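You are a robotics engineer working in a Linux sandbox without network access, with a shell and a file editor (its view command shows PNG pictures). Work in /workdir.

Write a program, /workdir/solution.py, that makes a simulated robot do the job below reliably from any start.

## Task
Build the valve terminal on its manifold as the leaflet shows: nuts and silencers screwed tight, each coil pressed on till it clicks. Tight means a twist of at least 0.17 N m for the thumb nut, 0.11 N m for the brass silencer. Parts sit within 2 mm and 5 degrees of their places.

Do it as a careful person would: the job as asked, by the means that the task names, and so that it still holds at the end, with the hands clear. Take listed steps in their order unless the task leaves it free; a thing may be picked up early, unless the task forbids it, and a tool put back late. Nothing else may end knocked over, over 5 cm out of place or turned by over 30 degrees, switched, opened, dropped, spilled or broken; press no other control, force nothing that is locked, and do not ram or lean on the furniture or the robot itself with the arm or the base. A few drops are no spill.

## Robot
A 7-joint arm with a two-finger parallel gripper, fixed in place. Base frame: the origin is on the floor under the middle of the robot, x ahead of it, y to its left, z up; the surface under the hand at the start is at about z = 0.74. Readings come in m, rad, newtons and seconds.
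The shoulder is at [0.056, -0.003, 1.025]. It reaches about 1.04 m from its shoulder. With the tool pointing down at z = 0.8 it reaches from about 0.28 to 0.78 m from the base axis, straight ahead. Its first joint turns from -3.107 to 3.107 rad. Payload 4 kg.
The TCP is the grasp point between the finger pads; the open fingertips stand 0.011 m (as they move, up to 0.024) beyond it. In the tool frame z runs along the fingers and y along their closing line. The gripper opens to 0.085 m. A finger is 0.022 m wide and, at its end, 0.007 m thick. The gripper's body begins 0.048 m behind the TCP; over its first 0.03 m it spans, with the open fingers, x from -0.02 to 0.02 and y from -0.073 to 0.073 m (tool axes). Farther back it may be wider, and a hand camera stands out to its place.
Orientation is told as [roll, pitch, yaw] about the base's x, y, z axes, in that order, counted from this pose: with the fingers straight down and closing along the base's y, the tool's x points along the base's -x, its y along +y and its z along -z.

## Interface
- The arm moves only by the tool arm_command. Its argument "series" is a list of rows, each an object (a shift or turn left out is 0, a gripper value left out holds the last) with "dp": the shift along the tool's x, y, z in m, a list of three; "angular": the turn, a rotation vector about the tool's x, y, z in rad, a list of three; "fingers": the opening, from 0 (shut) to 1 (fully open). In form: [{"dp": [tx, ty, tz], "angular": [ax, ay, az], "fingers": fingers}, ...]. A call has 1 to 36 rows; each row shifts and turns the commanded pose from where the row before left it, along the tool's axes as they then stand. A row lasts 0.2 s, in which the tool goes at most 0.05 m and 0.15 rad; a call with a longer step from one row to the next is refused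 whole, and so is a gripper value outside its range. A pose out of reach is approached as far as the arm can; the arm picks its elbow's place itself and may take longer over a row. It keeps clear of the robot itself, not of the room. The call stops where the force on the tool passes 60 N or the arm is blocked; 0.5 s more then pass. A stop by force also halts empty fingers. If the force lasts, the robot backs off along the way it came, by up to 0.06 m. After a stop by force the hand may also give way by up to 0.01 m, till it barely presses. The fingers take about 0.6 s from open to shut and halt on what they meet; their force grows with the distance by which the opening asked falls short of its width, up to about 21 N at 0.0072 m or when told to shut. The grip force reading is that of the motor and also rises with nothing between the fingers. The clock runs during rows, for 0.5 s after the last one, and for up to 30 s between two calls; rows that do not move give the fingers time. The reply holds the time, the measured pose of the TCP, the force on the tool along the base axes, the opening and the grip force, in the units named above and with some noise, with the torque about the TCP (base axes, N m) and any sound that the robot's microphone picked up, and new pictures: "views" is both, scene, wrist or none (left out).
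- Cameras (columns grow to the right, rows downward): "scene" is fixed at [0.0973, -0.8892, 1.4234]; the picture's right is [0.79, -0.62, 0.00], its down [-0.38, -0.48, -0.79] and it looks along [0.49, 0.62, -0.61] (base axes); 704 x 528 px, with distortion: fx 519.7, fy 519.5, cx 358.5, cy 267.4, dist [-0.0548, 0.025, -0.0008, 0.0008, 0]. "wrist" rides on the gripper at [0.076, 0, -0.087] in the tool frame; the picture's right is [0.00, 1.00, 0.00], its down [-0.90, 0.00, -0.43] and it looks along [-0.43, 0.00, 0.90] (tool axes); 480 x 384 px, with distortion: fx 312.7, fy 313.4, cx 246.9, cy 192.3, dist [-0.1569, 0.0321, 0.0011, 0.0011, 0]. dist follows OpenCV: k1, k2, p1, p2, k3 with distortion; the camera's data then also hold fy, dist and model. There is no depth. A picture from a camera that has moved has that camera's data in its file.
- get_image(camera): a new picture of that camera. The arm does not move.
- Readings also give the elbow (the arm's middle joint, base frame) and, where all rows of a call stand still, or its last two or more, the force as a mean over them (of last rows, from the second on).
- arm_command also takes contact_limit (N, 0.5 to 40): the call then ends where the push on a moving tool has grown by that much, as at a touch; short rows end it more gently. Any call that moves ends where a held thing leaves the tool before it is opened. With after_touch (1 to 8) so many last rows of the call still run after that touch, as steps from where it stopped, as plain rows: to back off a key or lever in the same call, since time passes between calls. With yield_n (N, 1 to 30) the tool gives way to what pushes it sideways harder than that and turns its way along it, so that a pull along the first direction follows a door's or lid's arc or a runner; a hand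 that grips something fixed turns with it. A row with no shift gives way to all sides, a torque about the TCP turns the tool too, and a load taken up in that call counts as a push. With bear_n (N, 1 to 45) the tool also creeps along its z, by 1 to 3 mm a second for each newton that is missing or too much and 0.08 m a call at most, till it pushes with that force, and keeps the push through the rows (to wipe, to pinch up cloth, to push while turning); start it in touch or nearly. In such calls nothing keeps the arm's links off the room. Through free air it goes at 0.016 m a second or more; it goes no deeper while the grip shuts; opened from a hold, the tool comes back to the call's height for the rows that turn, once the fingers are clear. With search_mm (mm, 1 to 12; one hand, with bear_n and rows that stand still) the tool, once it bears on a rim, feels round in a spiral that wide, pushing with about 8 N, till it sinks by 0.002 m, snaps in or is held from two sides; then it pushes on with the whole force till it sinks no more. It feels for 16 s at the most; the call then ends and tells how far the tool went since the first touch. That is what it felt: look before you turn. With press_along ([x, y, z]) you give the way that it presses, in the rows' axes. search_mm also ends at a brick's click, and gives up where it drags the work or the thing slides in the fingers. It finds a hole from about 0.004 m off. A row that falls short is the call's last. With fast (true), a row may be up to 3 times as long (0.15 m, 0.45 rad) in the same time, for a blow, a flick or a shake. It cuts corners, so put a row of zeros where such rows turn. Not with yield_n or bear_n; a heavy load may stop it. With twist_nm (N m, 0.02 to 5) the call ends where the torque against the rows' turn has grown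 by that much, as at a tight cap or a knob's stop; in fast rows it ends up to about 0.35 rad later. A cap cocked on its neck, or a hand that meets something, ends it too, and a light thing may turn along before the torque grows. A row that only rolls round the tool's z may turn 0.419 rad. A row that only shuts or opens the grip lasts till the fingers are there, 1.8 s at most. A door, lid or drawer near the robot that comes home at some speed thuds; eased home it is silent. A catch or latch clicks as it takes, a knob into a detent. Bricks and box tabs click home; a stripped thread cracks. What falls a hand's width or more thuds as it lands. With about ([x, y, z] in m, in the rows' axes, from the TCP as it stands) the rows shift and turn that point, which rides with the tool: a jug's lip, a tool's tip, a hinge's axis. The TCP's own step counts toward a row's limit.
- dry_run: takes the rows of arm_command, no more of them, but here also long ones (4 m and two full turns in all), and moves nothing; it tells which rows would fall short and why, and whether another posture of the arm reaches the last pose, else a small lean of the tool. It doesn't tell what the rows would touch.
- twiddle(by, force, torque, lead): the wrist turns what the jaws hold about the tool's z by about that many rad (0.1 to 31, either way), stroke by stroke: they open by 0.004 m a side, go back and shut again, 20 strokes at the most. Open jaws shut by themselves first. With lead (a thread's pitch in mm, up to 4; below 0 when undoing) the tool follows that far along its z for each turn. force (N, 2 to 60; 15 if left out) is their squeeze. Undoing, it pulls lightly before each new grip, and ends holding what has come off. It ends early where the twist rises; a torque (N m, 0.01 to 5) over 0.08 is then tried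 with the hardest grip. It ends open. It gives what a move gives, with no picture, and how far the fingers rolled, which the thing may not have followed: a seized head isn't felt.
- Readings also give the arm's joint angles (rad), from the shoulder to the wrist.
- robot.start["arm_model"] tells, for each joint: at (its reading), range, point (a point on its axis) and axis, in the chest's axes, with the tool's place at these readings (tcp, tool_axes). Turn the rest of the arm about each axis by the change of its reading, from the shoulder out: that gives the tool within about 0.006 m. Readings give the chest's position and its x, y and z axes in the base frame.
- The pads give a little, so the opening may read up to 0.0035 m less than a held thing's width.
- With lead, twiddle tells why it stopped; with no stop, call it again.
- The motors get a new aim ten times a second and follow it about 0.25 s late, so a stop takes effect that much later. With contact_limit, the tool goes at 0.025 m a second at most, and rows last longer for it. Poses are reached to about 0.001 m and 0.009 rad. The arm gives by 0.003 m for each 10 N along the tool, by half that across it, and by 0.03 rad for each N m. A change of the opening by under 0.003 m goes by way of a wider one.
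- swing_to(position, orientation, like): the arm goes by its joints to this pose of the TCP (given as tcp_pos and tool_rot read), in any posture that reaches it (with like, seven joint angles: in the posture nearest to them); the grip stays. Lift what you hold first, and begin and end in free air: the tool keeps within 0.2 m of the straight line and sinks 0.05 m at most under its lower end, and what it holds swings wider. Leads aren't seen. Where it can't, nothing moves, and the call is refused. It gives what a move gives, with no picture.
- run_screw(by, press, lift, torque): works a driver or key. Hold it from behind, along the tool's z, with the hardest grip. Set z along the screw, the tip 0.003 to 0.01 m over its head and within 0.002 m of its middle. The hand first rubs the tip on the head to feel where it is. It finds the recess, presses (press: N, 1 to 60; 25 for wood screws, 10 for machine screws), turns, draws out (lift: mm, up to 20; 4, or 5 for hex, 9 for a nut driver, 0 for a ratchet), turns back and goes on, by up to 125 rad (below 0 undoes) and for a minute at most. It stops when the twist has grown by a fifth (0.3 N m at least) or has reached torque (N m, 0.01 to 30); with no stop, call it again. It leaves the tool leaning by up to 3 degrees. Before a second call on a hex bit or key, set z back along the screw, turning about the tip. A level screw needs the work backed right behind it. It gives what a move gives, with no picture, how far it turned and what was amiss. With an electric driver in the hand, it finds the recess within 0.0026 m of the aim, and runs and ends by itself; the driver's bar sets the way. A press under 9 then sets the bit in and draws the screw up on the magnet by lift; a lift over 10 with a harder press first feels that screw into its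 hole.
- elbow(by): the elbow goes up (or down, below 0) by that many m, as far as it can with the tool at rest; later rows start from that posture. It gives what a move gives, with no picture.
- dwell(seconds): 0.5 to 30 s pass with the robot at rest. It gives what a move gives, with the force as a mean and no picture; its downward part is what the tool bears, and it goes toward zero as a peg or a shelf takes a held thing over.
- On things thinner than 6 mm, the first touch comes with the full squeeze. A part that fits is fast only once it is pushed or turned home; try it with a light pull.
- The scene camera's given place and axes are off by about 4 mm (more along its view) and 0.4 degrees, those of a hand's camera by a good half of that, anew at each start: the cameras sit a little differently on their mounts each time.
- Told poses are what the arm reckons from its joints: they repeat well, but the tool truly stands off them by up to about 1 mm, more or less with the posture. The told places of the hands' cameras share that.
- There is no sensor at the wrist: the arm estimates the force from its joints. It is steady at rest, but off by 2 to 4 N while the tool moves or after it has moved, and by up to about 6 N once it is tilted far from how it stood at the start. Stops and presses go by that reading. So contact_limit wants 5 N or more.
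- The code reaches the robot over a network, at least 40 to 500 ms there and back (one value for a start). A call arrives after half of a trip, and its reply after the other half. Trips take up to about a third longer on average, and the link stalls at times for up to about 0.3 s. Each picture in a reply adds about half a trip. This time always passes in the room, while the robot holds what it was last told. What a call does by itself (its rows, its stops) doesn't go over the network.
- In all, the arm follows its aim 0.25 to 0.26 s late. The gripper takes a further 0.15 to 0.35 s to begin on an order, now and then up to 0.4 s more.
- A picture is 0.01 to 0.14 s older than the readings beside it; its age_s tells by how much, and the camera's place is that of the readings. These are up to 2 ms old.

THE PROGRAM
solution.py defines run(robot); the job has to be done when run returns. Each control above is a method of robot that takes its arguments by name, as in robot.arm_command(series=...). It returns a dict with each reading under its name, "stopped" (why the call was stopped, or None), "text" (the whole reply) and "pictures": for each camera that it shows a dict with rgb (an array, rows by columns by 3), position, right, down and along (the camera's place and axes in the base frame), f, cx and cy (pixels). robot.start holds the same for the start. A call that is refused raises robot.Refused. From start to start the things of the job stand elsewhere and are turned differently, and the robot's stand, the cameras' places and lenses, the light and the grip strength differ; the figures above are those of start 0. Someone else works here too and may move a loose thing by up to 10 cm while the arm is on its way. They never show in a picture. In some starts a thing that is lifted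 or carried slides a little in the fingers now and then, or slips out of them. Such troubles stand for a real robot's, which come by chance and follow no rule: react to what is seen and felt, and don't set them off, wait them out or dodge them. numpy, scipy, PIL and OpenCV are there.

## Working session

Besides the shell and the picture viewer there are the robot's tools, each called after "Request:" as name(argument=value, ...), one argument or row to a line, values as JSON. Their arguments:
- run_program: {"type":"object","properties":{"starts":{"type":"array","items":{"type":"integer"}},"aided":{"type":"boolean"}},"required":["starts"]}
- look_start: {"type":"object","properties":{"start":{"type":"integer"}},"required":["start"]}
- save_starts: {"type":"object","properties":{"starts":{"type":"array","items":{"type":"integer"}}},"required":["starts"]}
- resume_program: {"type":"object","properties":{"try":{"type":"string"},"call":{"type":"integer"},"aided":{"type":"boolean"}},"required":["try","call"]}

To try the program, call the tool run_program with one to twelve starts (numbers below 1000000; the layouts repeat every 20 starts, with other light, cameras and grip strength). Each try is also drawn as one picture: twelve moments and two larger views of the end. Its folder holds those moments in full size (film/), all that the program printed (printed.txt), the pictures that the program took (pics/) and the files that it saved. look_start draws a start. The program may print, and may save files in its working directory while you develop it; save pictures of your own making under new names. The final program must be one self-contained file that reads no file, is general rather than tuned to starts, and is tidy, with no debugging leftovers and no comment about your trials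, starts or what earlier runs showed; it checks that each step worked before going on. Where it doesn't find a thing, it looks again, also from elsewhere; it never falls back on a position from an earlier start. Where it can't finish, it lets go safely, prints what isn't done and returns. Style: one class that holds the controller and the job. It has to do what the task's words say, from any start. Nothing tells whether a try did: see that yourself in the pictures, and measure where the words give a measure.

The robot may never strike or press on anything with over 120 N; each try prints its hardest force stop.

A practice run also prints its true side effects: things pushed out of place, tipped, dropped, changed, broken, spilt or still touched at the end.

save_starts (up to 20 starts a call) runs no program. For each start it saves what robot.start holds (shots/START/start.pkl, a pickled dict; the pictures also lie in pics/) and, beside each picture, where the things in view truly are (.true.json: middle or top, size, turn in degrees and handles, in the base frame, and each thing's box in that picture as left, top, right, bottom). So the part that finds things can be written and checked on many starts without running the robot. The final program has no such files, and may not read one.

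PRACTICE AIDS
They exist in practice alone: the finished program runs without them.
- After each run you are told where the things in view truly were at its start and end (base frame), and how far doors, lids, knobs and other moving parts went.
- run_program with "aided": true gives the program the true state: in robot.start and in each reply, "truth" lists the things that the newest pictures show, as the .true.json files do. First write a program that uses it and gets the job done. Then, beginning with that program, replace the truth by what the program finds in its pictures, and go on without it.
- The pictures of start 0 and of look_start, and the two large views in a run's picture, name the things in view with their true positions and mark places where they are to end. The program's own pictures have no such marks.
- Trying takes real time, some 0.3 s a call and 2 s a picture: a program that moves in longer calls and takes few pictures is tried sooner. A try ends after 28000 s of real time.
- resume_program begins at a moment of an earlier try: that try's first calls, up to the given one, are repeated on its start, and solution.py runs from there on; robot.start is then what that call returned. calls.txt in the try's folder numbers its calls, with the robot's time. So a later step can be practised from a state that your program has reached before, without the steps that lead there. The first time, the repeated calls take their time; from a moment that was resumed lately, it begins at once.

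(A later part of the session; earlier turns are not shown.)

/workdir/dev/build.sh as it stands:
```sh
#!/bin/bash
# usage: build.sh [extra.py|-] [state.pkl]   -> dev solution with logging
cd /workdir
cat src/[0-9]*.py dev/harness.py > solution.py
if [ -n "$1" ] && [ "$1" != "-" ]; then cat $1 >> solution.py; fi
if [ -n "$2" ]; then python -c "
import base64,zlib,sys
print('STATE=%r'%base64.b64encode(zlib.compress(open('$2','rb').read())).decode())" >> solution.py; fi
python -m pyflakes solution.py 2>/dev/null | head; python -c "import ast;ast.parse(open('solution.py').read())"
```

```bash
cd /workdir; cat src/3_parts.py
```

```text
    # ------------------------------------------------------------------------ finding parts

    def _prepare(self, view):
        """Adds to a view its colour maps and its field of edges (as doubled angles)."""
        if hasattr(view, "maps"):
            return
        view.smooth = cv2.GaussianBlur((view.rgb / self.white).astype(np.float32), (0, 0), 0.7)
        logs = np.log(view.smooth + 0.06)
        chroma = logs[..., 0] - logs[..., 1] + 1j * (logs[..., 2] - logs[..., 1])
        view.maps = {}
        for colour, (hue, spread) in HUES.items():
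            ratio = chroma / hue
            view.maps[colour] = (ramp(ratio.real, 0.25, 0.65) * ramp(
                np.abs(np.angle(ratio)), spread + 0.08, spread)).astype(np.float32)
        view.maps["dark"] = (ramp(view.smooth.max(2), 0.78, 0.36)
                             * ramp(np.abs(chroma), 0.45, 0.25)).astype(np.float32)
        grey = logs.mean(2)
        filled = cv2.morphologyEx(grey, cv2.MORPH_CLOSE, np.ones((15, 15)))
        view.maps["hole"] = ramp(filled - grey, 0.12, 0.5)
        slopes = [cv2.Sobel(logs, -1, *order, scale=1 / 8) for order in ((1, 0), (0, 1))]
        field = ((slopes[0] + 1j * slopes[1]) ** 2).sum(2)
        field, strength = np.dstack([field.real, field.imag]), np.abs(field)[..., None]
        view.edges = field / (strength + 0.02 ** 2 + 5 * np.median(strength))
        view.sharp_edges = field / (strength + 0.1 ** 2)
        fine = grey - cv2.GaussianBlur(grey, (0, 0), 1.5)
        field = (cv2.Sobel(fine, -1, 1, 0) + 1j * cv2.Sobel(fine, -1, 0, 1)) ** 2
        field /= cv2.GaussianBlur(np.abs(field), (0, 0), 1.2) + 8 * np.median(np.abs(field)) + 0.003
        view.stripes = cv2.GaussianBlur(np.dstack([field.real, field.imag]), (0, 0), 1.0)
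        view.wide_edges = cv2.GaussianBlur(view.edges, (0, 0), 1.2)
        view.hand = placed(view.tool, finger_solids(view.opening)) if view.on_wrist else []

    def _in_frame(self, view, points, margin=3):
        pixels = self._project(view, points)
        return ((pixels > margin) & (pixels < np.array(view.rgb.shape[1::-1]) - margin)).all(-1)

    def _outline(self, shape, pose, view, others=(), spacing=1.6):
        """The shape's edge points that show in a view, and the colours on their two sides."""
        solids, eye = placed(pose, shape), view.pose[:3, 3]
        points, ways = edges(solids, eye, spacing)
        own = trace(solids, eye, points)[0] > 1 - 0.4 / norm(pose[:3, 3] - eye)
        points, ways = points[own], ways[own]
        shown = self._in_frame(view, points) & (trace(others, eye, points)[0] > 0.99)
        across = unit(np.cross(ways, points - eye))[shown]
        points = points[shown]
        beside = points + np.array([-0.7, 0.7, -2.0, 2.0])[:, None, None] * across
        palette = np.array([s.colour or "metal" for s in solids] + [""])
        sides = palette[trace(solids, eye, beside.reshape(-1, 3))[1]].reshape(4, -1)
        crowded = (sides[0] == sides[1]) & (sides[2] != sides[3])
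        side_on = abs(pose[:3, 2] @ unit(pose[:3, 3] - eye)) < 0.7
        maps = {colour: view.maps[colour] for colour in set(sides[:2].ravel()) & set(view.maps)}
        return Record(points=points, across=across, sides=sides[:2], crowded=crowded, maps=maps,
                      share=shown.mean(), knurl=solids[0] if side_on and "knurl" in palette else None)

    def _knurl_match(self, view, head, moves):
        """How much more a nut, seen from its side, shows lengthwise stripes than its surround."""
        centre, axis = head.pose[:3, 3], head.pose[:3, 2]
        sideways = unit(np.cross(axis, view.pose[:3, 3] - centre))
        frame = np.array([sideways, np.cross(sideways, axis), axis])
        u, v = unit(np.diff(self._project(view, centre + np.outer((-6, 6), axis)), axis=0)[0])
        total = 0.0
        for weight, radius, across, along in KNURL_PATCHES:
            x, z = (grid.ravel() for grid in np.meshgrid(across, along))
            points = centre + np.c_[x, np.sqrt(np.maximum(radius ** 2 - x * x, 0)), z] @ frame
            stripes = self._sample(view.stripes, self._project(view, points[:, None] + moves))
            total += weight * ramp(stripes @ (v * v - u * u, -2 * u * v), 0.0, 0.5).mean(0)
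        return total

    def _match(self, view, outline, moves=None):
        """How well edges and colours bear an outline out, as it is or for each move.

        Gives the mean (0 to 1) and the sum of what each point has over chance.
        """
        pixels = self._project(view, outline.points)
        normals = unit(self._project(view, outline.points + outline.across) - pixels)
        if moves is None:
            field, pixels = view.edges, pixels[:, None]
        else:
            field, pixels = view.wide_edges, self._project(view, outline.points[:, None] + moves)
        doubled = np.c_[normals[:, 0] ** 2 - normals[:, 1] ** 2, 2 * normals.prod(1)]
        edge_match = np.einsum("nok,nk->o", self._sample(field, pixels), doubled) / len(pixels)
        if outline.knurl:
            grooves = self._knurl_match(view, outline.knurl, [(0, 0, 0)] if moves is None else moves)
            match = 0.8 * edge_match + 0.65 * grooves
            return match, len(pixels) * (match - 0.3)
        colour_match, count = 0.0, 0
        for colour, shades in outline.maps.items():
            for side, sign in ((0, -1), (1, 1)):
                inside = outline.sides[side] == colour
                rim = inside & (outline.sides[1 - side] != colour)
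                for chosen, way in ((inside, 1), (rim, -1)):
                    if chosen.any():
                        beside = pixels[chosen] + way * sign * 1.8 * normals[chosen, None]
                        colour_match += way * self._sample(shades, beside).sum(0)
                count += inside.sum()
        weight = min(count / 24, 0.5)
        return ((1 - weight) * edge_match + weight * colour_match / max(count, 1),
                len(pixels) * (edge_match - 0.3) + colour_match - 0.4 * count)

    def _edge_offsets(self, view, outline, reach):
        """How far across each outline point the pictured edge lies, and how sure that is."""
        ticks = np.arange(-reach - 1.2, reach + 1.3, 0.3)
        pixels = self._project(view, outline.points[:, None] + ticks[:, None] * outline.across[:, None])
        shades = self._sample(view.smooth, pixels)
        steps = norm(shades[:, 4:] - shades[:, :-4], axis=2)
        rim = outline.sides[0] != outline.sides[1]
        agreement = np.zeros_like(steps)
        for colour, shades in outline.maps.items():
            sign = 1.0 * (outline.sides[1] == colour) - (outline.sides[0] == colour)
            shade = self._sample(shades, pixels)
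            agreement += sign[:, None] * (shade[:, 4:] - shade[:, :-4])
        coloured = rim & np.isin(outline.sides, list(outline.maps)).any(0)
        ticks, rows = ticks[3:-3], np.arange(len(steps))
        left, centre, right = steps[:, :-2], steps[:, 1:-1], steps[:, 2:]
        worth = centre / (centre + 0.08) * (centre >= np.maximum(left, right))
        worth *= np.where(coloured[:, None], 0.3 + 1.2 * ramp(agreement[:, 1:-1], 0, 0.4), 0.8)
        best = (worth * np.exp(-0.5 * (ticks / reach) ** 2)).argmax(1)
        left, centre, right = left[rows, best], centre[rows, best], right[rows, best]
        offsets = ticks[best] + 0.15 * (right - left) / np.maximum(2 * centre - left - right, 1e-6)
        return offsets, worth[rows, best] ** 2 * ~outline.crowded

    def _fit(self, kind, pose, views, others, slack, reaches, axes=np.eye(3)):
        """Moves a pose till the shape's edges lie on those in the views.

        `slack` says how far the middle may shift along `axes` and the part turn about them.
        """
        centre = apply(pose, MIDDLES[kind])
        stiffness, moved = np.diag(np.array(slack, float) ** -2), np.zeros(6)
        for reach in reaches:
            rows, offsets, weights = [], [], []
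            for view in views:
                outline = self._outline(SHAPES[kind], pose, view, others + view.hand)
                if len(outline.points):
                    found, sure = self._edge_offsets(view, outline, reach)
                    rows.append(np.c_[outline.across @ axes,
                                      np.cross(outline.points - centre, outline.across) @ axes])
                    offsets.append(found)
                    weights.append(sure * (250 / norm(centre - view.pose[:3, 3])) ** 2)
            if not rows:
                break
            rows, offsets, weights = map(np.concatenate, (rows, offsets, weights))
            step = np.zeros(6)
            for width in (reach, 0.5 * reach, 0.35 * reach, 0.35 * reach):
                weighted = rows.T * weights / (1 + ((offsets - rows @ step) / width) ** 2)
                step = np.linalg.solve(weighted @ rows + stiffness,
                                       weighted @ offsets - stiffness @ moved)
            moved += step
            pose = shift(*centre + axes @ step[:3]) @ turn(axes @ step[3:]) @ shift(*-centre) @ pose
            centre = centre + axes @ step[:3]
        return pose

    def _judge(self, kind, pose, views, others, least=0.3):
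        """A part at this pose: its mean match, its summed evidence and how much of it shows."""
        part = Record(kind=kind, pose=pose, match=0.0, merit=0.0, shown=0.0, built=False,
                      tries=0, failed=[])
        for view in views:
            outline = self._outline(SHAPES[kind], pose, view, others + view.hand)
            if outline.share > least:
                (match,), (merit,) = self._match(view, outline)
                part.merit += merit
                part.match += outline.share * match
                part.shown += outline.share
        part.match /= max(part.shown, 1e-6)
        return part

    def _views_of(self, point, views):
        """The few nearest views that have a point in their frame and clear of the fingers."""
        views = [v for v in views if self._in_frame(v, point) and norm(point - v.pose[:3, 3]) < 440
                 and trace(v.hand, v.pose[:3, 3], point[None])[1][0] < 0]
        return sorted(views, key=lambda v: norm(point - v.pose[:3, 3])
                      - 80 * self._in_frame(v, point, 30))[:3]

    def _around(self, point, without=None, within=130):
        """The solids that may hide or touch a part at this point."""
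        return [s for s in self._obstacles(without)
                if norm(s.pose[:3, 3] - point) < norm(s.half) + within]

    def _measure(self, kind, pose, views, others):
        """Fits a resting part; it is taken to be square on its support unless a tilt fits better."""
        up, middle, level = pose[2, :3], MIDDLES[kind], None
        reaches = (1.5, 1.0) if kind == "thumb nut" and abs(up[2]) < 0.7 else (4, 2.5, 1.5, 1)
        if is_round(kind) and abs(up[2]) < 0.7:
            square = unit(up * (1, 1, 0))
        else:
            square = np.eye(3)[np.abs(up).argmax()] * np.sign(up[np.abs(up).argmax()])
        if up @ square > np.cos(0.4):
            level = pose @ shift(*middle) @ turn(turn_onto(square, up)) @ shift(*-middle)
            level = self._fit(kind, level, views, others, (8, 8, 3, 1e-4, 1e-4, 0.3), reaches)
            lowest = apply(level, SKINS[kind])[:, 2].min()
            supports = self.station[2, 3] + np.array([TABLE, BOARD, RESTS.get(kind, BOARD)])
            drop = min(supports - lowest, key=abs)
            if abs(drop) < 4:
                level = self._fit(kind, shift(z=drop) @ level, views, others,
                                  (3, 3, 1e-3, 1e-4, 1e-4, 0.1), (1.5, 1.0))
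            level = self._judge(kind, level, views, others)
            if level.match > 0.8 or kind in FLAT_PARTS and level.match > GOOD_MATCH:
                return level
        tilted = self._fit(kind, pose, views, others, (8, 8, 3, 0.15, 0.15, 0.3), reaches + (1,))
        tilted = self._judge(kind, tilted, views, others)
        if level and level.match > tilted.match - 0.03 - 0.04 * is_round(kind):
            return level
        return tilted

    def _cover(self, view, solids):
        """A map that is 0 where the solids show in a view and 1 elsewhere."""
        free = np.ones(view.rgb.shape[:2], np.float32)
        for s in solids:
            points = skin([s], 15)
            points = points[(points - view.pose[:3, 3]) @ view.pose[:3, 2] > 20]
            if len(points) and self._in_frame(view, points, -40).any():
                hull = cv2.convexHull(np.int32(self._project(view, points).round()))
                cv2.fillConvexPoly(free, hull, 0)
        return cv2.erode(free, np.ones((5, 5)))

    def _seeds(self, view, kind):
        """Pixels about which the view shows something of this kind that isn't known yet."""
        colours = {s.colour for s in SHAPES[kind][:2]} & set(view.maps)
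        known = [s for s in self._obstacles()
                 if s.colour in colours | {"mixed"} or (not colours and s.colour != "ground")]
        free = self._cover(view, known + view.hand)
        pixels_per_mm = 0.9 * view.lens[0, 0] / (view.pose[2, 3] - TABLE_HEIGHT)
        if colours:
            size = max(0.3 * SHAPES[kind][0].half[0], 6) * pixels_per_mm
            marks = sum(view.maps[colour] for colour in colours) * free
            heat, least = cv2.GaussianBlur(marks, (0, 0), size), 2.2 * pixels_per_mm / size
        else:
            size, field = 4 * pixels_per_mm, view.sharp_edges * free[..., None]
            heat = (cv2.GaussianBlur(norm(field, axis=2), (0, 0), size)
                    - 0.85 * norm(cv2.GaussianBlur(field, (0, 0), size), axis=2))
            least = 0.28
        heat += np.linspace(0, 0.01, heat.size).reshape(heat.shape)
        peaks = cv2.dilate(heat, np.ones((int(2.5 * size + 8) | 1,) * 2))
        rows, cols = np.nonzero((heat >= peaks) & (heat > least))
        return [(heat[row, col], np.array([col, row])) for row, col in zip(rows, cols)]

    def _on_bench(self, point):
        x, y, _ = apply(inv(self.station), point)
        return -340 < x < 400 and -475 < y < 520 and norm(point[:2]) > 230

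    def _best_move(self, kind, pose, moves, views, least=0.5):
        """The pose after that one of the moves which the views bear out best, and its match."""
        total, shown = -norm(moves, axis=1) / 1000, 0.0
        for view in views:
            outline = self._outline(SHAPES[kind], pose, view, view.hand, 2.5)
            if outline.share > least:
                total = total + outline.share * self._match(view, outline, moves)[0]
                shown += outline.share
        return shift(*moves[total.argmax()]) @ pose, total.max() / max(shown, 1.6 * least)

    def _home_in(self, kind, pose, views):
        """Tries ever smaller turns of a part that isn't upright, each with its best shift."""
        for angle, span in ((0.2, 6.0), (0.1, 3.0), (0.05, 1.5)):
            ticks = np.linspace(-span, span, 7)
            moves = np.stack(np.meshgrid(ticks, ticks, ticks[1::2]), -1).reshape(-1, 3)
            for axis in (Z, unit(np.cross(Z, pose[:3, 2]))):
                middle = apply(pose, MIDDLES[kind])
                turned = [shift(*middle) @ turn(a * axis) @ shift(*-middle) @ pose
                          for a in (0, angle, -angle)]
                pose = max((self._best_move(kind, p, moves, views) for p in turned),
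                           key=lambda trial: trial[1])[0]
        return pose

    def _identify(self, kind, view, pixel, views):
        """The part of this kind that best explains what shows about a pixel, or None."""
        eye, ground = view.pose[:3, 3], self._at_height(view, pixel, TABLE_HEIGHT)[0]
        others, rise = self._around(ground), MIDDLES[kind][2]
        share = trace(others, eye - rise * Z, ground[None] - rise * Z)[0][0]
        middle = eye + min(share, 1.0) * (ground - eye)
        views, length = self._views_of(middle, views), SHAPES[kind][0].half[0]
        ticks = np.linspace(-1, 1, 13) * (8.5 if is_round(kind) else 13)
        grid = np.stack(np.meshgrid(ticks, ticks, [0]), -1).reshape(-1, 3)
        trials = []
        for attitude in rest_attitudes(kind):
            centred = attitude @ shift(*-MIDDLES[kind])
            height = middle[2] - rise - apply(centred, SKINS[kind])[:, 2].min()
            pose = shift(*self._at_height(view, pixel, height)[0]) @ centred
            pose, match = self._best_move(kind, pose, grid, [view])
            trials.append((match + 0.1 * (attitude[2, 2] > 0.99), pose))
        trials.sort(key=lambda trial: -trial[0])
        found = []
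        for match, pose in trials[:4]:
            if match > max(FAIR_MATCH[kind] - 0.14, trials[0][0] - 0.15):
                for _ in range(1 if is_round(kind) else 2):
                    pose = self._fit(kind, pose, [view], others, (8, 8, 1, 0.005, 0.005, 0.3), (4, 2))
                    sight = eye - apply(pose, MIDDLES[kind])
                    rises = np.arange(-9, 24, 1.5)[:, None] * sight / sight[2]
                    pose = self._best_move(kind, pose, rises, views)[0]
                    if not is_round(kind):
                        along = np.arange(-0.6 * length, 0.6 * length, 1.5)[:, None] * pose[:3, 0]
                        pose = self._best_move(kind, pose, along, views)[0]
                if abs(pose[2, 2]) < 0.9 and match > trials[0][0] - 0.08:
                    pose = self._home_in(kind, pose, views)
                found.append(self._measure(kind, pose, views, others))
        if found and max(part.match for part in found) > 0.4:
            best = max(found, key=lambda part: part.merit)
            found += [self._measure(kind, pose, views, others) for pose in look_alikes(best)]
        found = [part for part in found if self._rests(part, others)]
        return max(found, key=lambda part: part.merit + 6 * part.shown * (part.pose[2, 2] > 0.99),
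                   default=None)

    @staticmethod
    def _rests(part, others):
        """Whether a part is borne by something and sunk into nothing."""
        gaps = distance(others, apply(part.pose, SKINS[part.kind]))
        return (part.shown > 0.5 and -5 < gaps.min() < 23
                and distance(others, middle_of(part)[None])[0] > 1)

    def _discover(self, kind, views):
        """Adds the parts of a kind that the views show and that weren't known."""
        seeds = []
        for view in views:
            for heat, pixel in self._seeds(view, kind):
                point = self._at_height(view, pixel, TABLE_HEIGHT + 14)[0]
                span = norm(point - view.pose[:3, 3])
                if self._on_bench(point) and span < 420:
                    clear = self._in_frame(view, point, 35) * (pixel[1] < 230)
                    seeds.append(Record(view=view, pixel=pixel, point=point,
                                        rank=heat * (1 + clear) / span))
        seeds.sort(key=lambda seed: -seed.rank)
        while seeds:
            group, best = [s for s in seeds if norm(s.point - seeds[0].point) < 16], None
            for seed in group[:3]:
                part = self._identify(kind, seed.view, seed.pixel, views)
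                if part and (not best or part.match > best.match):
                    best = part
                if not best or not 0.35 < best.match < GOOD_MATCH:
                    break
            seeds = [s for s in seeds if norm(s.point - group[0].point) >= 16]
            if best and best.match > FAIR_MATCH[kind]:
                self.parts.append(best)
                solids = placed(best.pose, SHAPES[kind])
                seeds = [s for s in seeds if distance(solids, np.linspace(
                    s.point, 0.85 * s.point + 0.15 * s.view.pose[:3, 3], 15)).min() > 6]

    def _is_known(self, part):
        return any(other is part for other in self.parts)

    def _forget(self, part):
        self.parts = [other for other in self.parts if other is not part]

    def _loose(self, kind=None):
        return [part for part in self.parts
                if not part.built and part is not self.held and kind in (None, part.kind)]

    def _missing(self, kind):
        return sum(part.kind == kind for part in self.parts) < NEEDED[kind]

    def _recheck(self, part, views):
        """Measures a loose part again if the views show it, and forgets it if it is gone."""
        middle = middle_of(part)
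        views, others = self._views_of(middle, views), self._around(middle, part)
        if self._judge(part.kind, part.pose, views, others).shown < 0.7:
            return
        fresh = self._measure(part.kind, part.pose, views, others)
        if fresh.match < GOOD_MATCH or fresh.pose[2, 2] < 0.9:
            known = self.parts
            self._forget(part)
            other = self._identify(part.kind, views[0], self._project(views[0], middle), views)
            self.parts = known
            if other and other.merit > fresh.merit + 5:
                fresh = other
        if fresh.match < FAIR_MATCH[part.kind] - 0.05:
            self._forget(part)
        elif fresh.shown > 1.3 or fresh.pose[2, 2] > 0.9999 or norm(middle_of(fresh) - middle) > 4:
            part.pose, part.match = fresh.pose, fresh.match

    def _observe(self, views, about=None):
        """Brings the map of loose parts up to date, everywhere in the views or about a point."""
        for part in self._loose():
            if about is None or norm(middle_of(part) - about) < 125:
                self._recheck(part, views)
        for kind in NEEDED:
            if self._missing(kind):
                self._discover(kind, views)

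    def _locate_leaflet(self, views):
        """Slides and turns the leaflet's outline to where the views show most of it."""
        def pose_at(x, y, yaw):
            return self.station @ shift(x, y) @ moved_to(turn(yaw * Z) @ LEAFLET_POSE, LEAFLET_POSE[:3, 3])

        sheet = np.concatenate([np.linspace((0, -207.5, 0), (0, 207.5, 0), 60)] + [
            np.linspace((0, y, 5), (0, y, 295), 60) for y in (-207.5, 207.5)])
        ways = np.repeat([Y, Z, Z], 60, axis=0)

        def support(place):
            pose, total = pose_at(*place), 0.0
            points = apply(pose, sheet)
            for view in views:
                pixels = self._project(view, points)
                along = unit(self._project(view, points + ways @ pose[:3, :3].T) - pixels)
                doubled = np.c_[along[:, 1] ** 2 - along[:, 0] ** 2, -2 * along.prod(1)]
                agreement = (self._sample(view.wide_edges, pixels) * doubled).sum(1)
                total += agreement[self._in_frame(view, points)].sum()
            return total

        place = np.zeros(3)
        for _ in range(2):
            place = max((np.r_[x, place[1], yaw] for x in np.arange(-30, 31, 2.5)
                         for yaw in np.arange(-0.09, 0.091, 0.015)), key=support)
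            place = max((np.r_[place[0], y, place[2]] for y in np.arange(-120, 121, 2.0)), key=support)
        self.fixtures["leaflet"] = placed(pose_at(*place), LEAFLET)

    def _take_stock(self, views):
        """Maps the fixtures and the loose parts from the first round of views."""
        scene = self._view(self.robot.start["pictures"]["scene"], on_wrist=False)
        self._prepare(scene)
        self._locate_leaflet(views + [scene])
        self._discover("seal plate", views)
        seals = [p.pose for p in self.parts if p.pose[2, 3] > TABLE_HEIGHT + 12]
        if len(seals) > 1:
            seals.sort(key=lambda pose: pose[:3, 3] @ self.station[:3, 1])
            row = seals[-1][:3, 3] - seals[0][:3, 3]
            rack = shift(*(seals[0][:3, 3] + row / 2)) @ turn(np.arctan2(-row[0], row[1]) * Z)
            self.fixtures["rack"] = placed(rack, RACK)
        self._discover("clamp bar", views)
        for bar in (p.pose for p in self.parts if p.kind == "clamp bar"):
            length = bar[:3, 0] * np.sign(bar[:3, 0] @ self.station[:3, 0])
            board = shift(*bar[:2, 3], TABLE_HEIGHT + 18) @ turn(np.arctan2(length[1], length[0]) * Z)
            self.fixtures["board"] = placed(board, FITTINGS_BOARD)
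        for kind in list(NEEDED)[2:]:
            self._discover(kind, views)
```

```bash
cd /workdir; cat src/4_hand.py
```

```text
    # ------------------------------------------------------------------------ handling parts

    def _crowding(self, tool, width, opening, solids):
        """The cost of having the hand at a pose: the less room the more, endless without any."""
        if tool[2, 2] > -0.35 or not (self._reaches(tool) and self._reaches(tool @ shift(z=-HOVER))):
            return np.inf
        body = distance(solids, apply(tool, BODY_POINTS), 30.0).min()
        if body < 7:
            return np.inf
        shut = distance(solids, apply(tool, finger_points(width, 4)), 10.0).min()
        wide = finger_points(opening, 4) - np.array([0, 9, 28])[:, None, None] * Z
        gaps = distance(solids, apply(tool, wide), 10.0).min(1)
        if min(shut, gaps[0]) < -0.3 or gaps[1:].min() < 0.8:
            return np.inf
        span, _, roll = self._wrist(tool)
        return (ramp(body, 22, 7) + (ramp(gaps, 8, 0) ** 2) @ (1.0, 1.5, 1.0) + ramp(shut, 3, 0)
                + 0.8 * ramp(span, 700, REACH) + 0.08 * abs(roll) + ramp(abs(roll), 2.4, 2.85))

    def _plan(self, part, goals, final=False):
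        """The cheapest grip with which a part can be taken and set at one of the goals, or None."""
        here = self._around(middle_of(part), part, 260)
        there = self._around(goals[0][:3, 3], part, 260)
        best = None
        for grip in sorted(GRIPS[part.kind], key=lambda grip: grip.cost):
            if best and grip.cost >= best.cost:
                break
            if final and not grip.final:
                continue
            arrivals = [self._crowding(goal @ grip.pose, grip.width, grip.width + RELEASE, there)
                        for goal in goals]
            for margin, narrow in ((18, 0.0), (12, 0.3), (7, 0.9)):
                cost = grip.cost + min(arrivals) + narrow
                if cost >= (best.cost if best else np.inf):
                    break
                for twin in twins(part.kind, part.pose):
                    tool, opening = twin @ grip.pose, grip.width + margin
                    total = cost + self._crowding(tool, grip.width, opening, here) + sum(
                        2 * ramp(norm(tool[:3] - failed[:3], axis=0) @ (20, 20, 20, 1), 30, 0)
                        for failed in part.failed)
                    if total < (best.cost if best else np.inf):
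                        best = Record(cost=total, grip=grip, twin=inv(part.pose) @ twin,
                                      opening=opening, goal=goals[int(np.argmin(arrivals))])
        return best

    def _study(self, part):
        """Looks closely at a loose part, from two sides unless it plainly stands upright."""
        middle, views = middle_of(part), []
        for _ in range(2):
            view = self._look(middle, 280 if part.kind == "clamp bar" else 205, unlike=views)
            views += [view] if view else []
            if views and part.pose[2, 2] > 0.9999 and self._stays(part, views):
                break
        self._observe(views, middle)
        return views

    def _stays(self, part, views):
        """Whether the views show a part well and where it is thought to be."""
        middle = middle_of(part)
        fresh = self._measure(part.kind, part.pose, views, self._around(middle, part))
        return (fresh.shown > 0.5 and fresh.match > max(0.8 * part.match - 0.05, 0.45)
                and norm(middle_of(fresh) - middle) < 3.5)

    def _pick(self, part, plan, views):
        """Grips and lifts a part as planned; False if it has moved or isn't in the fingers."""
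        def target():
            return part.pose @ plan.twin @ plan.grip.pose

        self._travel(target() @ shift(z=-HOVER), plan.opening)
        self._raise_elbow()
        view = self._snap()
        if not self._stays(part, [view]):
            part.failed.append(target())
            self._observe([view], middle_of(part))
            return False
        part.pose = self._measure(part.kind, part.pose, views + [view],
                                  self._around(middle_of(part), part)).pose
        tool = target()
        self._slide(tool @ shift(z=-HOVER + 5))
        self._slide(tool @ shift(z=1.5 * (part.kind == "seal plate")), 4.0, contact_limit=8)
        offset = (inv(tool) @ self.tool)[:3, 3]
        if offset[2] > (-1.5 if part.kind in FLAT_PARTS else -3.0):
            self._grip(0)
            if -4.5 < self.opening - plan.grip.width < 2.5:
                offset = (inv(tool) @ self.tool)[:3, 3]
                self.held, part.width, part.anchor = part, self.opening, plan.grip.anchor
                part.grip = shift(-offset[0], 0, -offset[2]) @ inv(plan.grip.pose)
                self._slide(shift(z=28) @ self.aim, 8.0)
                return self._still_held()
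            self._grip(plan.opening)
        part.failed.append(tool)
        self._slide(self.aim @ shift(z=-HOVER), 15.0)
        self._observe([self._snap()], middle_of(part))
        return False

    def _still_held(self):
        """Whether a part is in the fingers; one that fell is looked for below."""
        part = self.held
        if part and self.reply["stopped"]:
            self._note(self.robot.dwell(seconds=1.0))
        if part and abs(self.opening - part.width) > 4:
            self.held = None
            part.pose = moved_to(part.pose, np.r_[self.tool[:2, 3], TABLE_HEIGHT])
            self._slide(shift(z=30) @ self.aim)
            self._lose(part)
        return self.held is not None

    def _lose(self, part):
        """Forgets where a part was thought to be, and looks for it about that place."""
        self._forget(part)
        self._search_near(part.kind, middle_of(part))

    def _measure_in_hand(self):
        """Finds how the held part sits in the fingers now."""
        part, view = self.held, self._snap()
        axes, expected = self.tool[:3, :3], self.tool @ part.grip
        anchor = apply(expected, part.anchor)
        downwards = unit(axes @ (axes[2] * (-1, 0, -1)))
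        moves = np.array([across * axes[:, 0] + slid * downwards
                          for across in (0, -0.8, 0.8) for slid in np.arange(-5, 15, 0.8)])
        trials = [self._best_move(part.kind, shift(*anchor) @ turn(pitch * axes[:, 1])
                                  @ shift(*-anchor) @ expected, moves, [view], 0.2)
                  for pitch in (0, -0.08, 0.08, -0.17, 0.17, -0.3, 0.3)]
        found = []
        for pose in (expected, max(trials, key=lambda trial: trial[1])[0]):
            pose = self._fit(part.kind, pose, [view], [], (1.5, 0.1, 0.3, 1e-3, 0.01, 3e-3),
                             (2.0, 1.5, 1.0, 1.0), axes)
            found.append(self._judge(part.kind, pose, [view], [], 0.1))
        best = found[1] if found[1].match > found[0].match + 0.05 else found[0]
        if best.match > 0.4:
            part.grip = inv(self.tool) @ best.pose

    def _carry(self, goal):
        """Brings the held part to a pose, and measures it there; False if it is lost."""
        for _ in range(2):
            arrived = self._travel(goal @ inv(self.held.grip))
            if not self._still_held():
                return False
            if arrived:
                break
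        self._raise_elbow()
        self._measure_in_hand()
        return self._still_held()

    def _height_over(self, goal):
        return apply(self.tool @ self.held.grip, self.held.anchor)[2] - apply(goal, self.held.anchor)[2]

    def _lower(self, goal, clear, limit=8):
        """Lowers the held part from `clear` above a pose till it touches; tells the height left."""
        tool = goal @ inv(self.held.grip)
        self._settle(shift(z=clear) @ tool)
        for depth in (3, 7, 11):
            touched = not self._slide(shift(z=-depth) @ tool, 2.5, contact_limit=limit)
            if touched or self._height_over(goal) > 1.2 - depth:
                break
        return self._height_over(goal)

    def _let_go(self, pose=None):
        """Opens the fingers a little and draws them off the held part."""
        part, self.held = self.held, None
        part.pose = self.tool @ part.grip if pose is None else pose
        self._grip(part.width + RELEASE)
        self._slide(self.aim @ shift(z=-HOVER), 12.0)
        return part

    def _stands(self, part):
        """Poses on a free spot before the manifold: upright ones, then lying ones."""
        solids = [s for s in self._obstacles(part) if s is not self.fixtures["table"][0]]
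        spots = apply(self.station, [(x, y, TABLE) for x in range(-230, -120, 20)
                                     for y in range(-260, 261, 20)])
        spot = spots[(distance(solids, spots + 6 * Z, 120.0)
                      - np.abs(norm(spots[:, :2], axis=1) - 480) / 4).argmax()]
        inwards = np.arctan2(-spot[1], -spot[0])
        upright = [turn((inwards + k * PI / 6) * Z) for k in range(12)]
        lying = [turn((inwards + yaw) * Z) @ turn(PI / 2 * Y) @ turn(spin * Z)
                 for yaw in (0, -0.5, 0.5, -1, 1) for spin in (0, PI)]
        for attitudes in [upright, lying] if is_round(part.kind) else [upright]:
            centred = [attitude @ shift(*-MIDDLES[part.kind]) for attitude in attitudes]
            poses = [shift(*spot - apply(p, SKINS[part.kind])[:, 2].min() * Z) @ p for p in centred]
            poses = [p for p in poses if distance(solids, apply(p, SKINS[part.kind])).min() > 8]
            if poses:
                yield poses

    def _put_down(self, goal):
        if self._carry(shift(z=25) @ goal):
            self._lower(goal, 10, 6)
            if self._still_held():
                self._let_go().failed.clear()

    def _set_aside(self):
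        """Puts the held part down on a free spot, in the grip that it has."""
        part, solids = self.held, self._obstacles()
        width = round(part.width)
        for goals in self._stands(part):
            costs = [self._crowding(goal @ inv(part.grip), width, width + RELEASE, solids)
                     for goal in goals]
            if min(costs) < np.inf:
                self._put_down(goals[int(np.argmin(costs))])
                return

    def _restand(self, part, views):
        """Moves a part to a free spot, upright or nearer to it; False if it can't be gripped."""
        for goals in self._stands(part):
            plan = self._plan(part, goals)
            if plan:
                if self._pick(part, plan, views):
                    self._put_down(plan.goal)
                return True
        return False

    def _make_room(self, part):
        """Moves away the nearest loose part that can be moved."""
        middle = middle_of(part)
        for other in sorted(self._loose(), key=lambda other: norm(middle_of(other) - middle)):
            if other is not part and norm(middle_of(other) - middle) < 110:
                views = self._study(other)
                if self._is_known(other) and self._restand(other, views):
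                    return

    def _survey(self, dx=0.0, dy=0.0, span=310):
        views = [self._look(apply(self.station, (x + dx, y + dy, TABLE)), span) for x, y in SURVEY]
        return [view for view in views if view]

    def _search_near(self, kind, point):
        """Looks from several sides for a part that has gone missing about a point."""
        views = []
        for span in (270, 270, 340, 220):
            if self._missing(kind):
                view = self._look(point, span, unlike=views)
                views += [view] if view else []
                self._discover(kind, views)

    def _search_bench(self, kind):
        """Looks for a part over the whole bench, from new places each time."""
        for dx, dy, span in ((0, 0, 310), (70, 90, 280), (-60, -80, 280), (110, -60, 250)):
            self._observe(self._survey(dx, dy, span))
            if self._loose(kind):
                return
        raise Unfinished(f"no {kind} was found")

    def _choose(self, kind, seat):
        """The loose part to take next: one on the manifold first, else a plain and near one."""
        def cost(part):
            x, y, _ = apply(inv(self.station), middle_of(part))
            return (part.tries + 3 * ramp(part.match, GOOD_MATCH, 0.5) - part.pose[2, 2]
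                    + norm(middle_of(part) - seat[:3, 3]) / 1000 - 5 * (abs(x) < 65 and abs(y) < 185))

        if not self._loose(kind):
            self._search_bench(kind)
        return min(self._loose(kind), key=cost)

    def _fetch(self, kind, seat):
        """Takes a part of this kind in a grip fit for the seat; gives the pose that it goes to."""
        for _ in range(14):
            part = self._choose(kind, seat)
            part.tries += 0.4
            views = self._study(part)
            if self._is_known(part):
                plan = self._plan(part, twins(kind, seat), final=True)
                if plan and self._pick(part, plan, views):
                    return plan.goal
                if not plan and not self._restand(part, views):
                    part.tries += 1
                    self._make_room(part)
            if not self._is_known(part):
                self._search_near(kind, middle_of(part))
        raise Unfinished(f"no {kind} could be picked up")
```

```bash
cd /workdir; cat src/5_job.py dev/harness.py
```

```text
    # ------------------------------------------------------------------------ fitting parts

    def _feed(self, seat, fasten):
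        """Feeds the held part onto its pins, stud or port; False if it doesn't go on."""
        meets, rests = LEAD_IN[self.held.kind]
        for _ in range(3):
            if not self._carry(shift(z=meets + 14) @ seat):
                return False
            self.clicked = False
            height = self._lower(shift(z=rests) @ seat, meets - rests + 3)
            if height > 2.2 and self._still_held():
                self._note(self.robot.arm_command(series=[{}] * 3, bear_n=9, search_mm=3,
                                                  press_along=(-self.tool[2, :3]).tolist()))
                self.aim = self.tool.copy()
                height = self._height_over(seat) - rests
            if not self._still_held():
                return False
            if height < 2.2 and (not fasten or fasten()):
                return True
            self._slide(shift(z=meets + 14 - rests - height) @ self.aim, 6.0)
            if not self._still_held():
                return False
        return False

    def _is_seated(self, part):
        """Whether pictures show a part where it was set."""
        middle, views = middle_of(part), [self._snap()]
        others = self._around(middle, part)
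        for attempt in range(2):
            pose = self._fit(part.kind, part.pose, views, others, (2, 2, 0.3, 0.005, 0.005, 0.05),
                             (2.5, 1.5, 1))
            found = self._judge(part.kind, pose, views, others)
            if found.match > 0.45 and norm(middle_of(found) - middle) < 2.5:
                return True
            if attempt == 0:
                view = self._look(middle, 205, unlike=views)
                views += [view] if view else []
        return False

    def _place(self, kind, seat, fasten=None):
        """Brings a part of this kind onto a seat, made fast by `fasten`; it is still held."""
        for _ in range(6):
            goal = self._fetch(kind, seat)
            if self._feed(goal, fasten):
                return goal
            if self.held:
                self._set_aside()
        raise Unfinished(f"no {kind} would go onto its seat")

    def _lay(self, kind, seat):
        """Lays a part that only rests on its pins or studs."""
        for _ in range(4):
            part = self._let_go(self._place(kind, seat))
            if self._is_seated(part):
                part.built = True
                return
            self._lose(part)
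        raise Unfinished(f"the {kind} doesn't stay on its seat")

    def _holds_fast(self):
        """Whether the held part resists a light pull."""
        rest = self.tool[:3, 3].copy()
        self._slide(moved_to(self.aim, rest + 2.5 * Z), 1.0)
        fast = self.tool[2, 3] - rest[2] < 0.8 and self.reply["contact_force"][2] < -2.5
        self._slide(moved_to(self.aim, rest), 1.0)
        return fast

    def _press_home(self):
        """Presses the held coil on till it clicks."""
        for limit in (8, 11, 14):
            if not self.clicked:
                self._slide(shift(z=-5) @ self.aim, 1.0, contact_limit=limit)
        return self.clicked or self._holds_fast()

    def _press_on(self, seat):
        coil = self._let_go(self._place("solenoid coil", seat, self._press_home))
        coil.built = True
        self._confirm(coil)

    def _start_thread(self):
        """Turns the held part till it has caught its thread, and notes how far it has to go."""
        part, start = self.held, self.tool[2, 3]
        for _ in range(2):
            self._roll(self._wrist(self.aim)[2] + STROKE / 2, PITCH)
            if self._holds_fast():
                part.to_go = LEAD_IN[part.kind][1] - (start - self.tool[2, 3])
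                return True
            self._roll(-STROKE)
        return False

    def _turning_pose(self, part, yaw):
        thread = THREADS[part.kind]
        return moved_to(turn(yaw * Z) @ DOWN,
                        part.pose[:3, 3] + (thread.tips + fingertip(thread.width)) * Z)

    def _regrip(self, part, stroke):
        """Opens, winds the wrist back for a stroke and takes a threaded part again."""
        width = THREADS[part.kind].width
        self._grip(width + 6)
        self._roll(self._wrist(self.aim)[2] - stroke / 2)
        self._slide(self._turning_pose(part, self._lean_and_yaw(self.aim)[1]))
        self._grip(0)
        if abs(self.opening - width) > 3:
            raise Unfinished(f"the {part.kind} isn't on its thread any more")

    def _screw_on(self, kind, seat):
        """Screws a part on till it is just clear of its seat."""
        goal = self._place(kind, seat, self._start_thread)
        part = self.held
        part.pose, part.built = goal, True
        angle = 2 * PI * (part.to_go - 0.5) / PITCH
        strokes = int(angle / STROKE) + 1
        for _ in range(strokes):
            self._regrip(part, angle / strokes)
            self._roll(angle / strokes, PITCH)
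        return self._let_go(goal)

    def _tighten(self, part, strokes=2):
        """Turns a part with the hardest grip till the fingers slip, and measures its twist."""
        thread = THREADS[part.kind]
        tool = self._turning_pose(part, np.arctan2(part.pose[1, 3], part.pose[0, 3]) + PI)
        self._travel(tool @ shift(z=-HOVER), thread.width + 8)
        self._raise_elbow()
        self._settle(tool @ shift(z=-HOVER + 10))
        self._slide(tool, 4.0, contact_limit=8)
        for _ in range(4):
            for _ in range(strokes):
                self._regrip(part, STROKE)
                self._roll(STROKE, PITCH / 2, 0.2)
            self._regrip(part, 2.0)
            reply = self.robot.twiddle(by=1.0, force=60, torque=1.1 * thread.twist, lead=PITCH)
            self._note(reply)
            self.aim = self.tool.copy()
            if "rose to the torque" in reply["text"]:
                break
            strokes = 1
        else:
            self.doubts.append(f"a {part.kind} slips in the fingers before it bears its twist")
        self._grip(thread.width + RELEASE)
        self._slide(self.aim @ shift(z=-HOVER), 12.0)
        self._confirm(part)

    def _confirm(self, part):
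        if not self._is_seated(part):
            self.doubts.append(f"a {part.kind} is fast, but doesn't show squarely on its seat")

    # ------------------------------------------------------------------------ the job

    def _seat(self, x, y, z, yaw=0.0):
        return self.station @ shift(x, y, z) @ turn(yaw * Z)

    def _find_things(self):
        self._take_stock(self._find_station() + self._survey())

    def _lay_seals(self):
        for y in PLACES:
            self._lay("seal plate", self._seat(0, y, 0))

    def _lay_valves(self):
        for y, kind in zip(PLACES, VALVE_ORDER):
            self._lay(kind, self._seat(0, y, 4))

    def _lay_bar(self):
        self._lay("clamp bar", self._seat(-10, 0, 30, PI / 2))

    def _screw_nuts(self):
        """Both nuts are run down before either is tightened, as one alone would tip the bar."""
        first, second = (self._screw_on("thumb nut", self._seat(x, y, 38)) for x, y in STUDS)
        self._tighten(second)
        self._tighten(first)
        self._tighten(second, strokes=1)

    def _press_coils(self):
        for y, kind in zip(PLACES, VALVE_ORDER):
            if "valve" in kind:
                self._press_on(self._seat(19, y, 30))

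    def _screw_silencers(self):
        for x, y in PORTS:
            self._tighten(self._screw_on("brass silencer", self._seat(x, y, -7)))

    def _withdraw(self):
        """Sets down what the hand holds, and takes the hand up and away from the work."""
        if self.held and not self.held.built:
            self._set_aside()
        if self.held:
            self._let_go()
        bearing = np.arctan2(self.tool[1, 3], self.tool[0, 3])
        self._travel(turn(bearing * Z) @ shift(380, 0, TABLE_HEIGHT + 250) @ turn(PI * Z) @ DOWN)

    def work(self):
        steps = [("finding the manifold and the parts", self._find_things),
                 ("the seal plates", self._lay_seals),
                 ("the valves and the blanking block", self._lay_valves),
                 ("the clamp bar", self._lay_bar),
                 ("the thumb nuts", self._screw_nuts),
                 ("the solenoid coils", self._press_coils),
                 ("the brass silencers", self._screw_silencers)]
        try:
            while steps:
                steps[0][1]()
                del steps[0]
        except (Unfinished, self.robot.Refused) as trouble:
            print(f"Stopped: {trouble}. Not done: {', '.join(name for name, _ in steps)}.")
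        try:
            self._withdraw()
        except self.robot.Refused as trouble:
            print(f"The hand couldn't be taken clear: {trouble}")
        for doubt in self.doubts:
            print(f"Not confirmed: {doubt}.")
        if not steps and not self.doubts:
            print("The valve terminal is built.")


def run(robot):
    ValveTerminalJob(robot).work()


import pickle, base64, zlib, traceback, time as _time
STATE = None
class Proxy:
    def __init__(s, r): s.r = r; s.n = 0; s.start = r.start; s.Refused = r.Refused; s.truth = []
    def __getattr__(s, k):
        f = getattr(s.r, k)
        def g(**a):
            s.n += 1; r = f(**a)
            if r.get('truth'): s.truth = r['truth']
            extra = [l[:90] for l in r['text'].split('\n') if l and not l.startswith(('time','tcp_pos','tool_rot','contact_force','width','grasp_force','joint','elbow','chest','torque','mean force','truth','picture','age'))]
            if k != 'get_image' and extra and not (k == 'elbow' or 'changed by as much' in extra[0] and len(extra) == 1): print('     !', s.n, k, extra)
            return r
        return g
def deg(p): return round(float(np.degrees(np.arccos(np.clip(p[2, 2], -1, 1)))), 1)
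class Dev(ValveTerminalJob):
    def __init__(s, robot):
        s.tiles = []; s.saved = []; s.events = []; s.quiet = 0; s.fits = []
        super().__init__(robot)
    def say(s, *a): print(f'[{s.robot.n} {s.reply["time"]:.0f}]', *a)
    def event(s, *a): s.say(*a); s.events.append(f'{s.robot.n} ' + ' '.join(map(str, a)))
    def true(s, kind, c):
        T = [t for t in s.robot.truth if t['name'] == kind]
        if not T: return ''
        t = min(T, key=lambda t: norm(np.array(t['centre']) * 1000 - c)); e = np.array(t['centre']) * 1000 - c
        return f'true{e.round(1)} t{t["tilt"]}' if norm(e) < 30 else ''
    def tile(s, v, kind, pose, text, size=200):
        c = apply(pose, MIDDLES[kind]); u = s._project(v, c); h = 313 * (26 if is_round(kind) else 45 if kind != 'clamp bar' else 110) / norm(c - v.pose[:3, 3]); k = size / 2 / h
        im = cv2.warpAffine(v.rgb, np.array([[k, 0, size / 2 - k * u[0]], [0, k, size / 2 - k * u[1]]]), (size, size), flags=cv2.INTER_CUBIC)
        for q in s._project(v, s._outline(SHAPES[kind], pose, v, v.hand).points): cv2.circle(im, tuple(np.int32(((q - u) * k + size / 2).round())), 0, (255, 0, 255), -1)
        cv2.putText(im, f'{s.robot.n} {text}', (2, 11), 0, .4, (255, 255, 0)); s.tiles.append(im)
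    def _snap(s):
        s.view = super()._snap(); v = s.view
        s.saved.append(dict(n=s.robot.n, tool=s.tool, told=v.told, opening=s.opening, k=len(s.saved) + 1, truth=s.robot.truth, held=s.held and (s.held.kind, s.held.grip, s.held.anchor),
                            parts=[dict(kind=p.kind, pose=p.pose, match=p.match, built=p.built) for p in s.parts]))
        return v
    def _take_stock(s, *a):
        super()._take_stock(*a); s.say('stock', [(p.kind[:5], round(float(p.match), 2), deg(p.pose)) for p in s.parts if p.match < .7 or deg(p.pose) > 0], len(s.parts)); s.check('stock')
        if len(s.parts) != 19: s.event('STOCK', len(s.parts))
    def _plan(s, part, goals, final=False):
        p = super()._plan(part, goals, final)
        s.say('plan', part.kind, middle_of(part).round(), 'tilt', deg(part.pose), f'm{part.match:.2f}', 'final' if final else 'stage', p and f'c{p.cost:.1f} w{p.grip.width}/{p.opening} a{p.grip.anchor.round()} p{180-deg(p.grip.pose):.0f}')
        return p
    def _pick(s, part, plan, views):
        s.picking = part; ok = super()._pick(part, plan, views)
        s.say('pick', ok, f'w{s.opening:.1f}', ok and (part.grip @ plan.grip.pose)[:3, 3].round(1))
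        if not ok: s.event('NOPICK', part.kind)
        return ok
    def _stays(s, part, views):
        ok = super()._stays(part, views)
        if getattr(s, 'picking', None) is part: s.tile(s.view, part.kind, part.pose, 'pick'); s.picking = None; s.say('  hover', ok, s.true(part.kind, middle_of(part)))
        return ok
    def _grip(s, w):
        z = s.reply['contact_force'][2], bool(s.reply['stopped']); super()._grip(w)
        if w == 0 and not s.held and not s.quiet: s.say('  shut', f'w{s.opening:.1f} g{s.reply["grasp_force"]} tip{s.tool[2, 3] - fingertip(s.opening):.1f}', z, s.reply['contact_force'])
    def _measure_in_hand(s):
        part = s.held; g = part.grip; r = super()._measure_in_hand()
        d = lambda pose: np.r_[apply(inv(s.tool) @ pose, part.anchor) - apply(g, part.anchor), np.degrees(rotation_of(inv(s.tool) @ pose @ inv(g)))].round(1)
        s.say('  hand', f'{s._judge(part.kind, s.tool @ part.grip, [s.view], [], .1).match:.2f}', d(s.tool @ part.grip)[[0, 2, 4]], s.true(part.kind, apply(s.tool @ part.grip, MIDDLES[part.kind])))
        s.tile(s.view, part.kind, s.tool @ part.grip, 'hand')
    def _lower(s, goal, *a):
        h = super()._lower(goal, *a); s.say('  lower', round(h, 1), 'xy', (s.tool @ s.held.grip - goal)[:2, 3].round(1), s.reply['contact_force'], bool(s.reply['stopped']))
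        if h > 2.2: s.event('HIGH', s.held.kind, round(h, 1))
        return h
    def _is_seated(s, part):
        ok = super()._is_seated(part); s.tile(s.view, part.kind, part.pose, 'seat'); m = middle_of(part); others = s._around(m, part)
        pose = s._fit(part.kind, part.pose, [s.view], others, (2, 2, 0.3, 0.005, 0.005, 0.05), (2.5, 1.5, 1)); f = s._judge(part.kind, pose, [s.view], others)
        s.say('seated', ok, round(float(f.match), 2), (middle_of(f) - m).round(1), s.true(part.kind, m))
        if not ok: s.event('UNSEATED', part.kind)
        return ok
    def _lose(s, part):
        s.event('LOST', part.kind, apply(inv(s.station), s.tool[:3, 3]).round()); super()._lose(part)
    def _search_near(s, kind, point):
        if not s._missing(kind): return
        known = list(s.parts); super()._search_near(kind, point)
        new = [p for p in s.parts if not any(p is q for q in known)]
        s.event('NEAR', kind, [(apply(inv(s.station), middle_of(p)).round().tolist(), deg(p.pose), round(float(p.match), 2), s.true(p.kind, middle_of(p))) for p in new])
        for p in new: s.tile(s.view, p.kind, p.pose, 'found')
    def _search_bench(s, kind):
        s.event('SEARCH', kind); return super()._search_bench(kind)
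    def _make_room(s, part):
        s.event('ROOM', part.kind); return super()._make_room(part)
    def _holds_fast(s):
        ok = super()._holds_fast()
        if not ok: s.event('NOTFAST', s.held.kind)
        return ok
    def _start_thread(s):
        ok = super()._start_thread(); s.say('  thread', ok, ok and round(s.held.to_go, 2)); return ok
    def _press_home(s):
        if not s.clicked: s.event('NOCLICK')
        return super()._press_home()
    def _tighten(s, part, *a, **k):
        s.quiet = 1; n = s.robot.n; super()._tighten(part, *a, **k); s.quiet = 0; s.check('tight')
    def _confirm(s, part):
        super()._confirm(part)
        if part.kind == 'solenoid coil': s.check('coil')
    def _done(s, kind, seat):
        for p in s.parts:
            if p.built and p.kind == kind and norm(p.pose[:3, 3] - seat[:3, 3]) < 12: return p
    def _lay(s, kind, seat):
        if not s._done(kind, seat): super()._lay(kind, seat); s.check(kind)
    def _press_on(s, seat):
        if not s._done('solenoid coil', seat): super()._press_on(seat)
    def _screw_on(s, kind, seat):
        p = s._done(kind, seat)
        if not p: p = super()._screw_on(kind, seat); s.check(kind)
        return p
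    def _screw_nuts(s):
        if not any(p.built and p.kind == 'solenoid coil' for p in s.parts): super()._screw_nuts()
    def check(s, name):
        s.say('CHECK', name)
        keep = {k: getattr(s, k) for k in ('mount', 'white', 'station', 'fixtures', 'parts')}
        pickle.dump(keep, open(f'state{s.robot.n}.pkl', 'wb'))
    def _find_things(s):
        if STATE: vars(s).update(pickle.loads(zlib.decompress(base64.b64decode(STATE))))
        else: super()._find_things()
    def finish(s):
        for k in range(0, len(s.tiles), 40):
            T = s.tiles[k:k + 40]; T += [0 * T[0]] * (-len(T) % 8)
            cv2.imwrite(f'tiles{k // 40}.png', np.vstack([np.hstack(T[i:i + 8]) for i in range(0, len(T), 8)])[..., ::-1])
        pickle.dump(dict(snaps=s.saved, **{k: getattr(s, k) for k in ('mount', 'white', 'station', 'fixtures')}), open('snaps.pkl', 'wb'))
def run(robot):
    np.set_printoptions(precision=2, suppress=True, linewidth=200)
    j = Dev(Proxy(robot))
    try: main(j)
    except BaseException: traceback.print_exc(file=__import__('sys').stdout); j.events.append('CRASH')
    j.finish(); j.say('END', f'cpu {_time.process_time():.0f}'); print(' ' * 1600); print('; '.join(j.events)[-700:], j.doubts, sum(p.built for p in j.parts))
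def main(j):
    j.work()
```

```bash
cd /workdir; dev/build.sh
```

```text
(no output)
```

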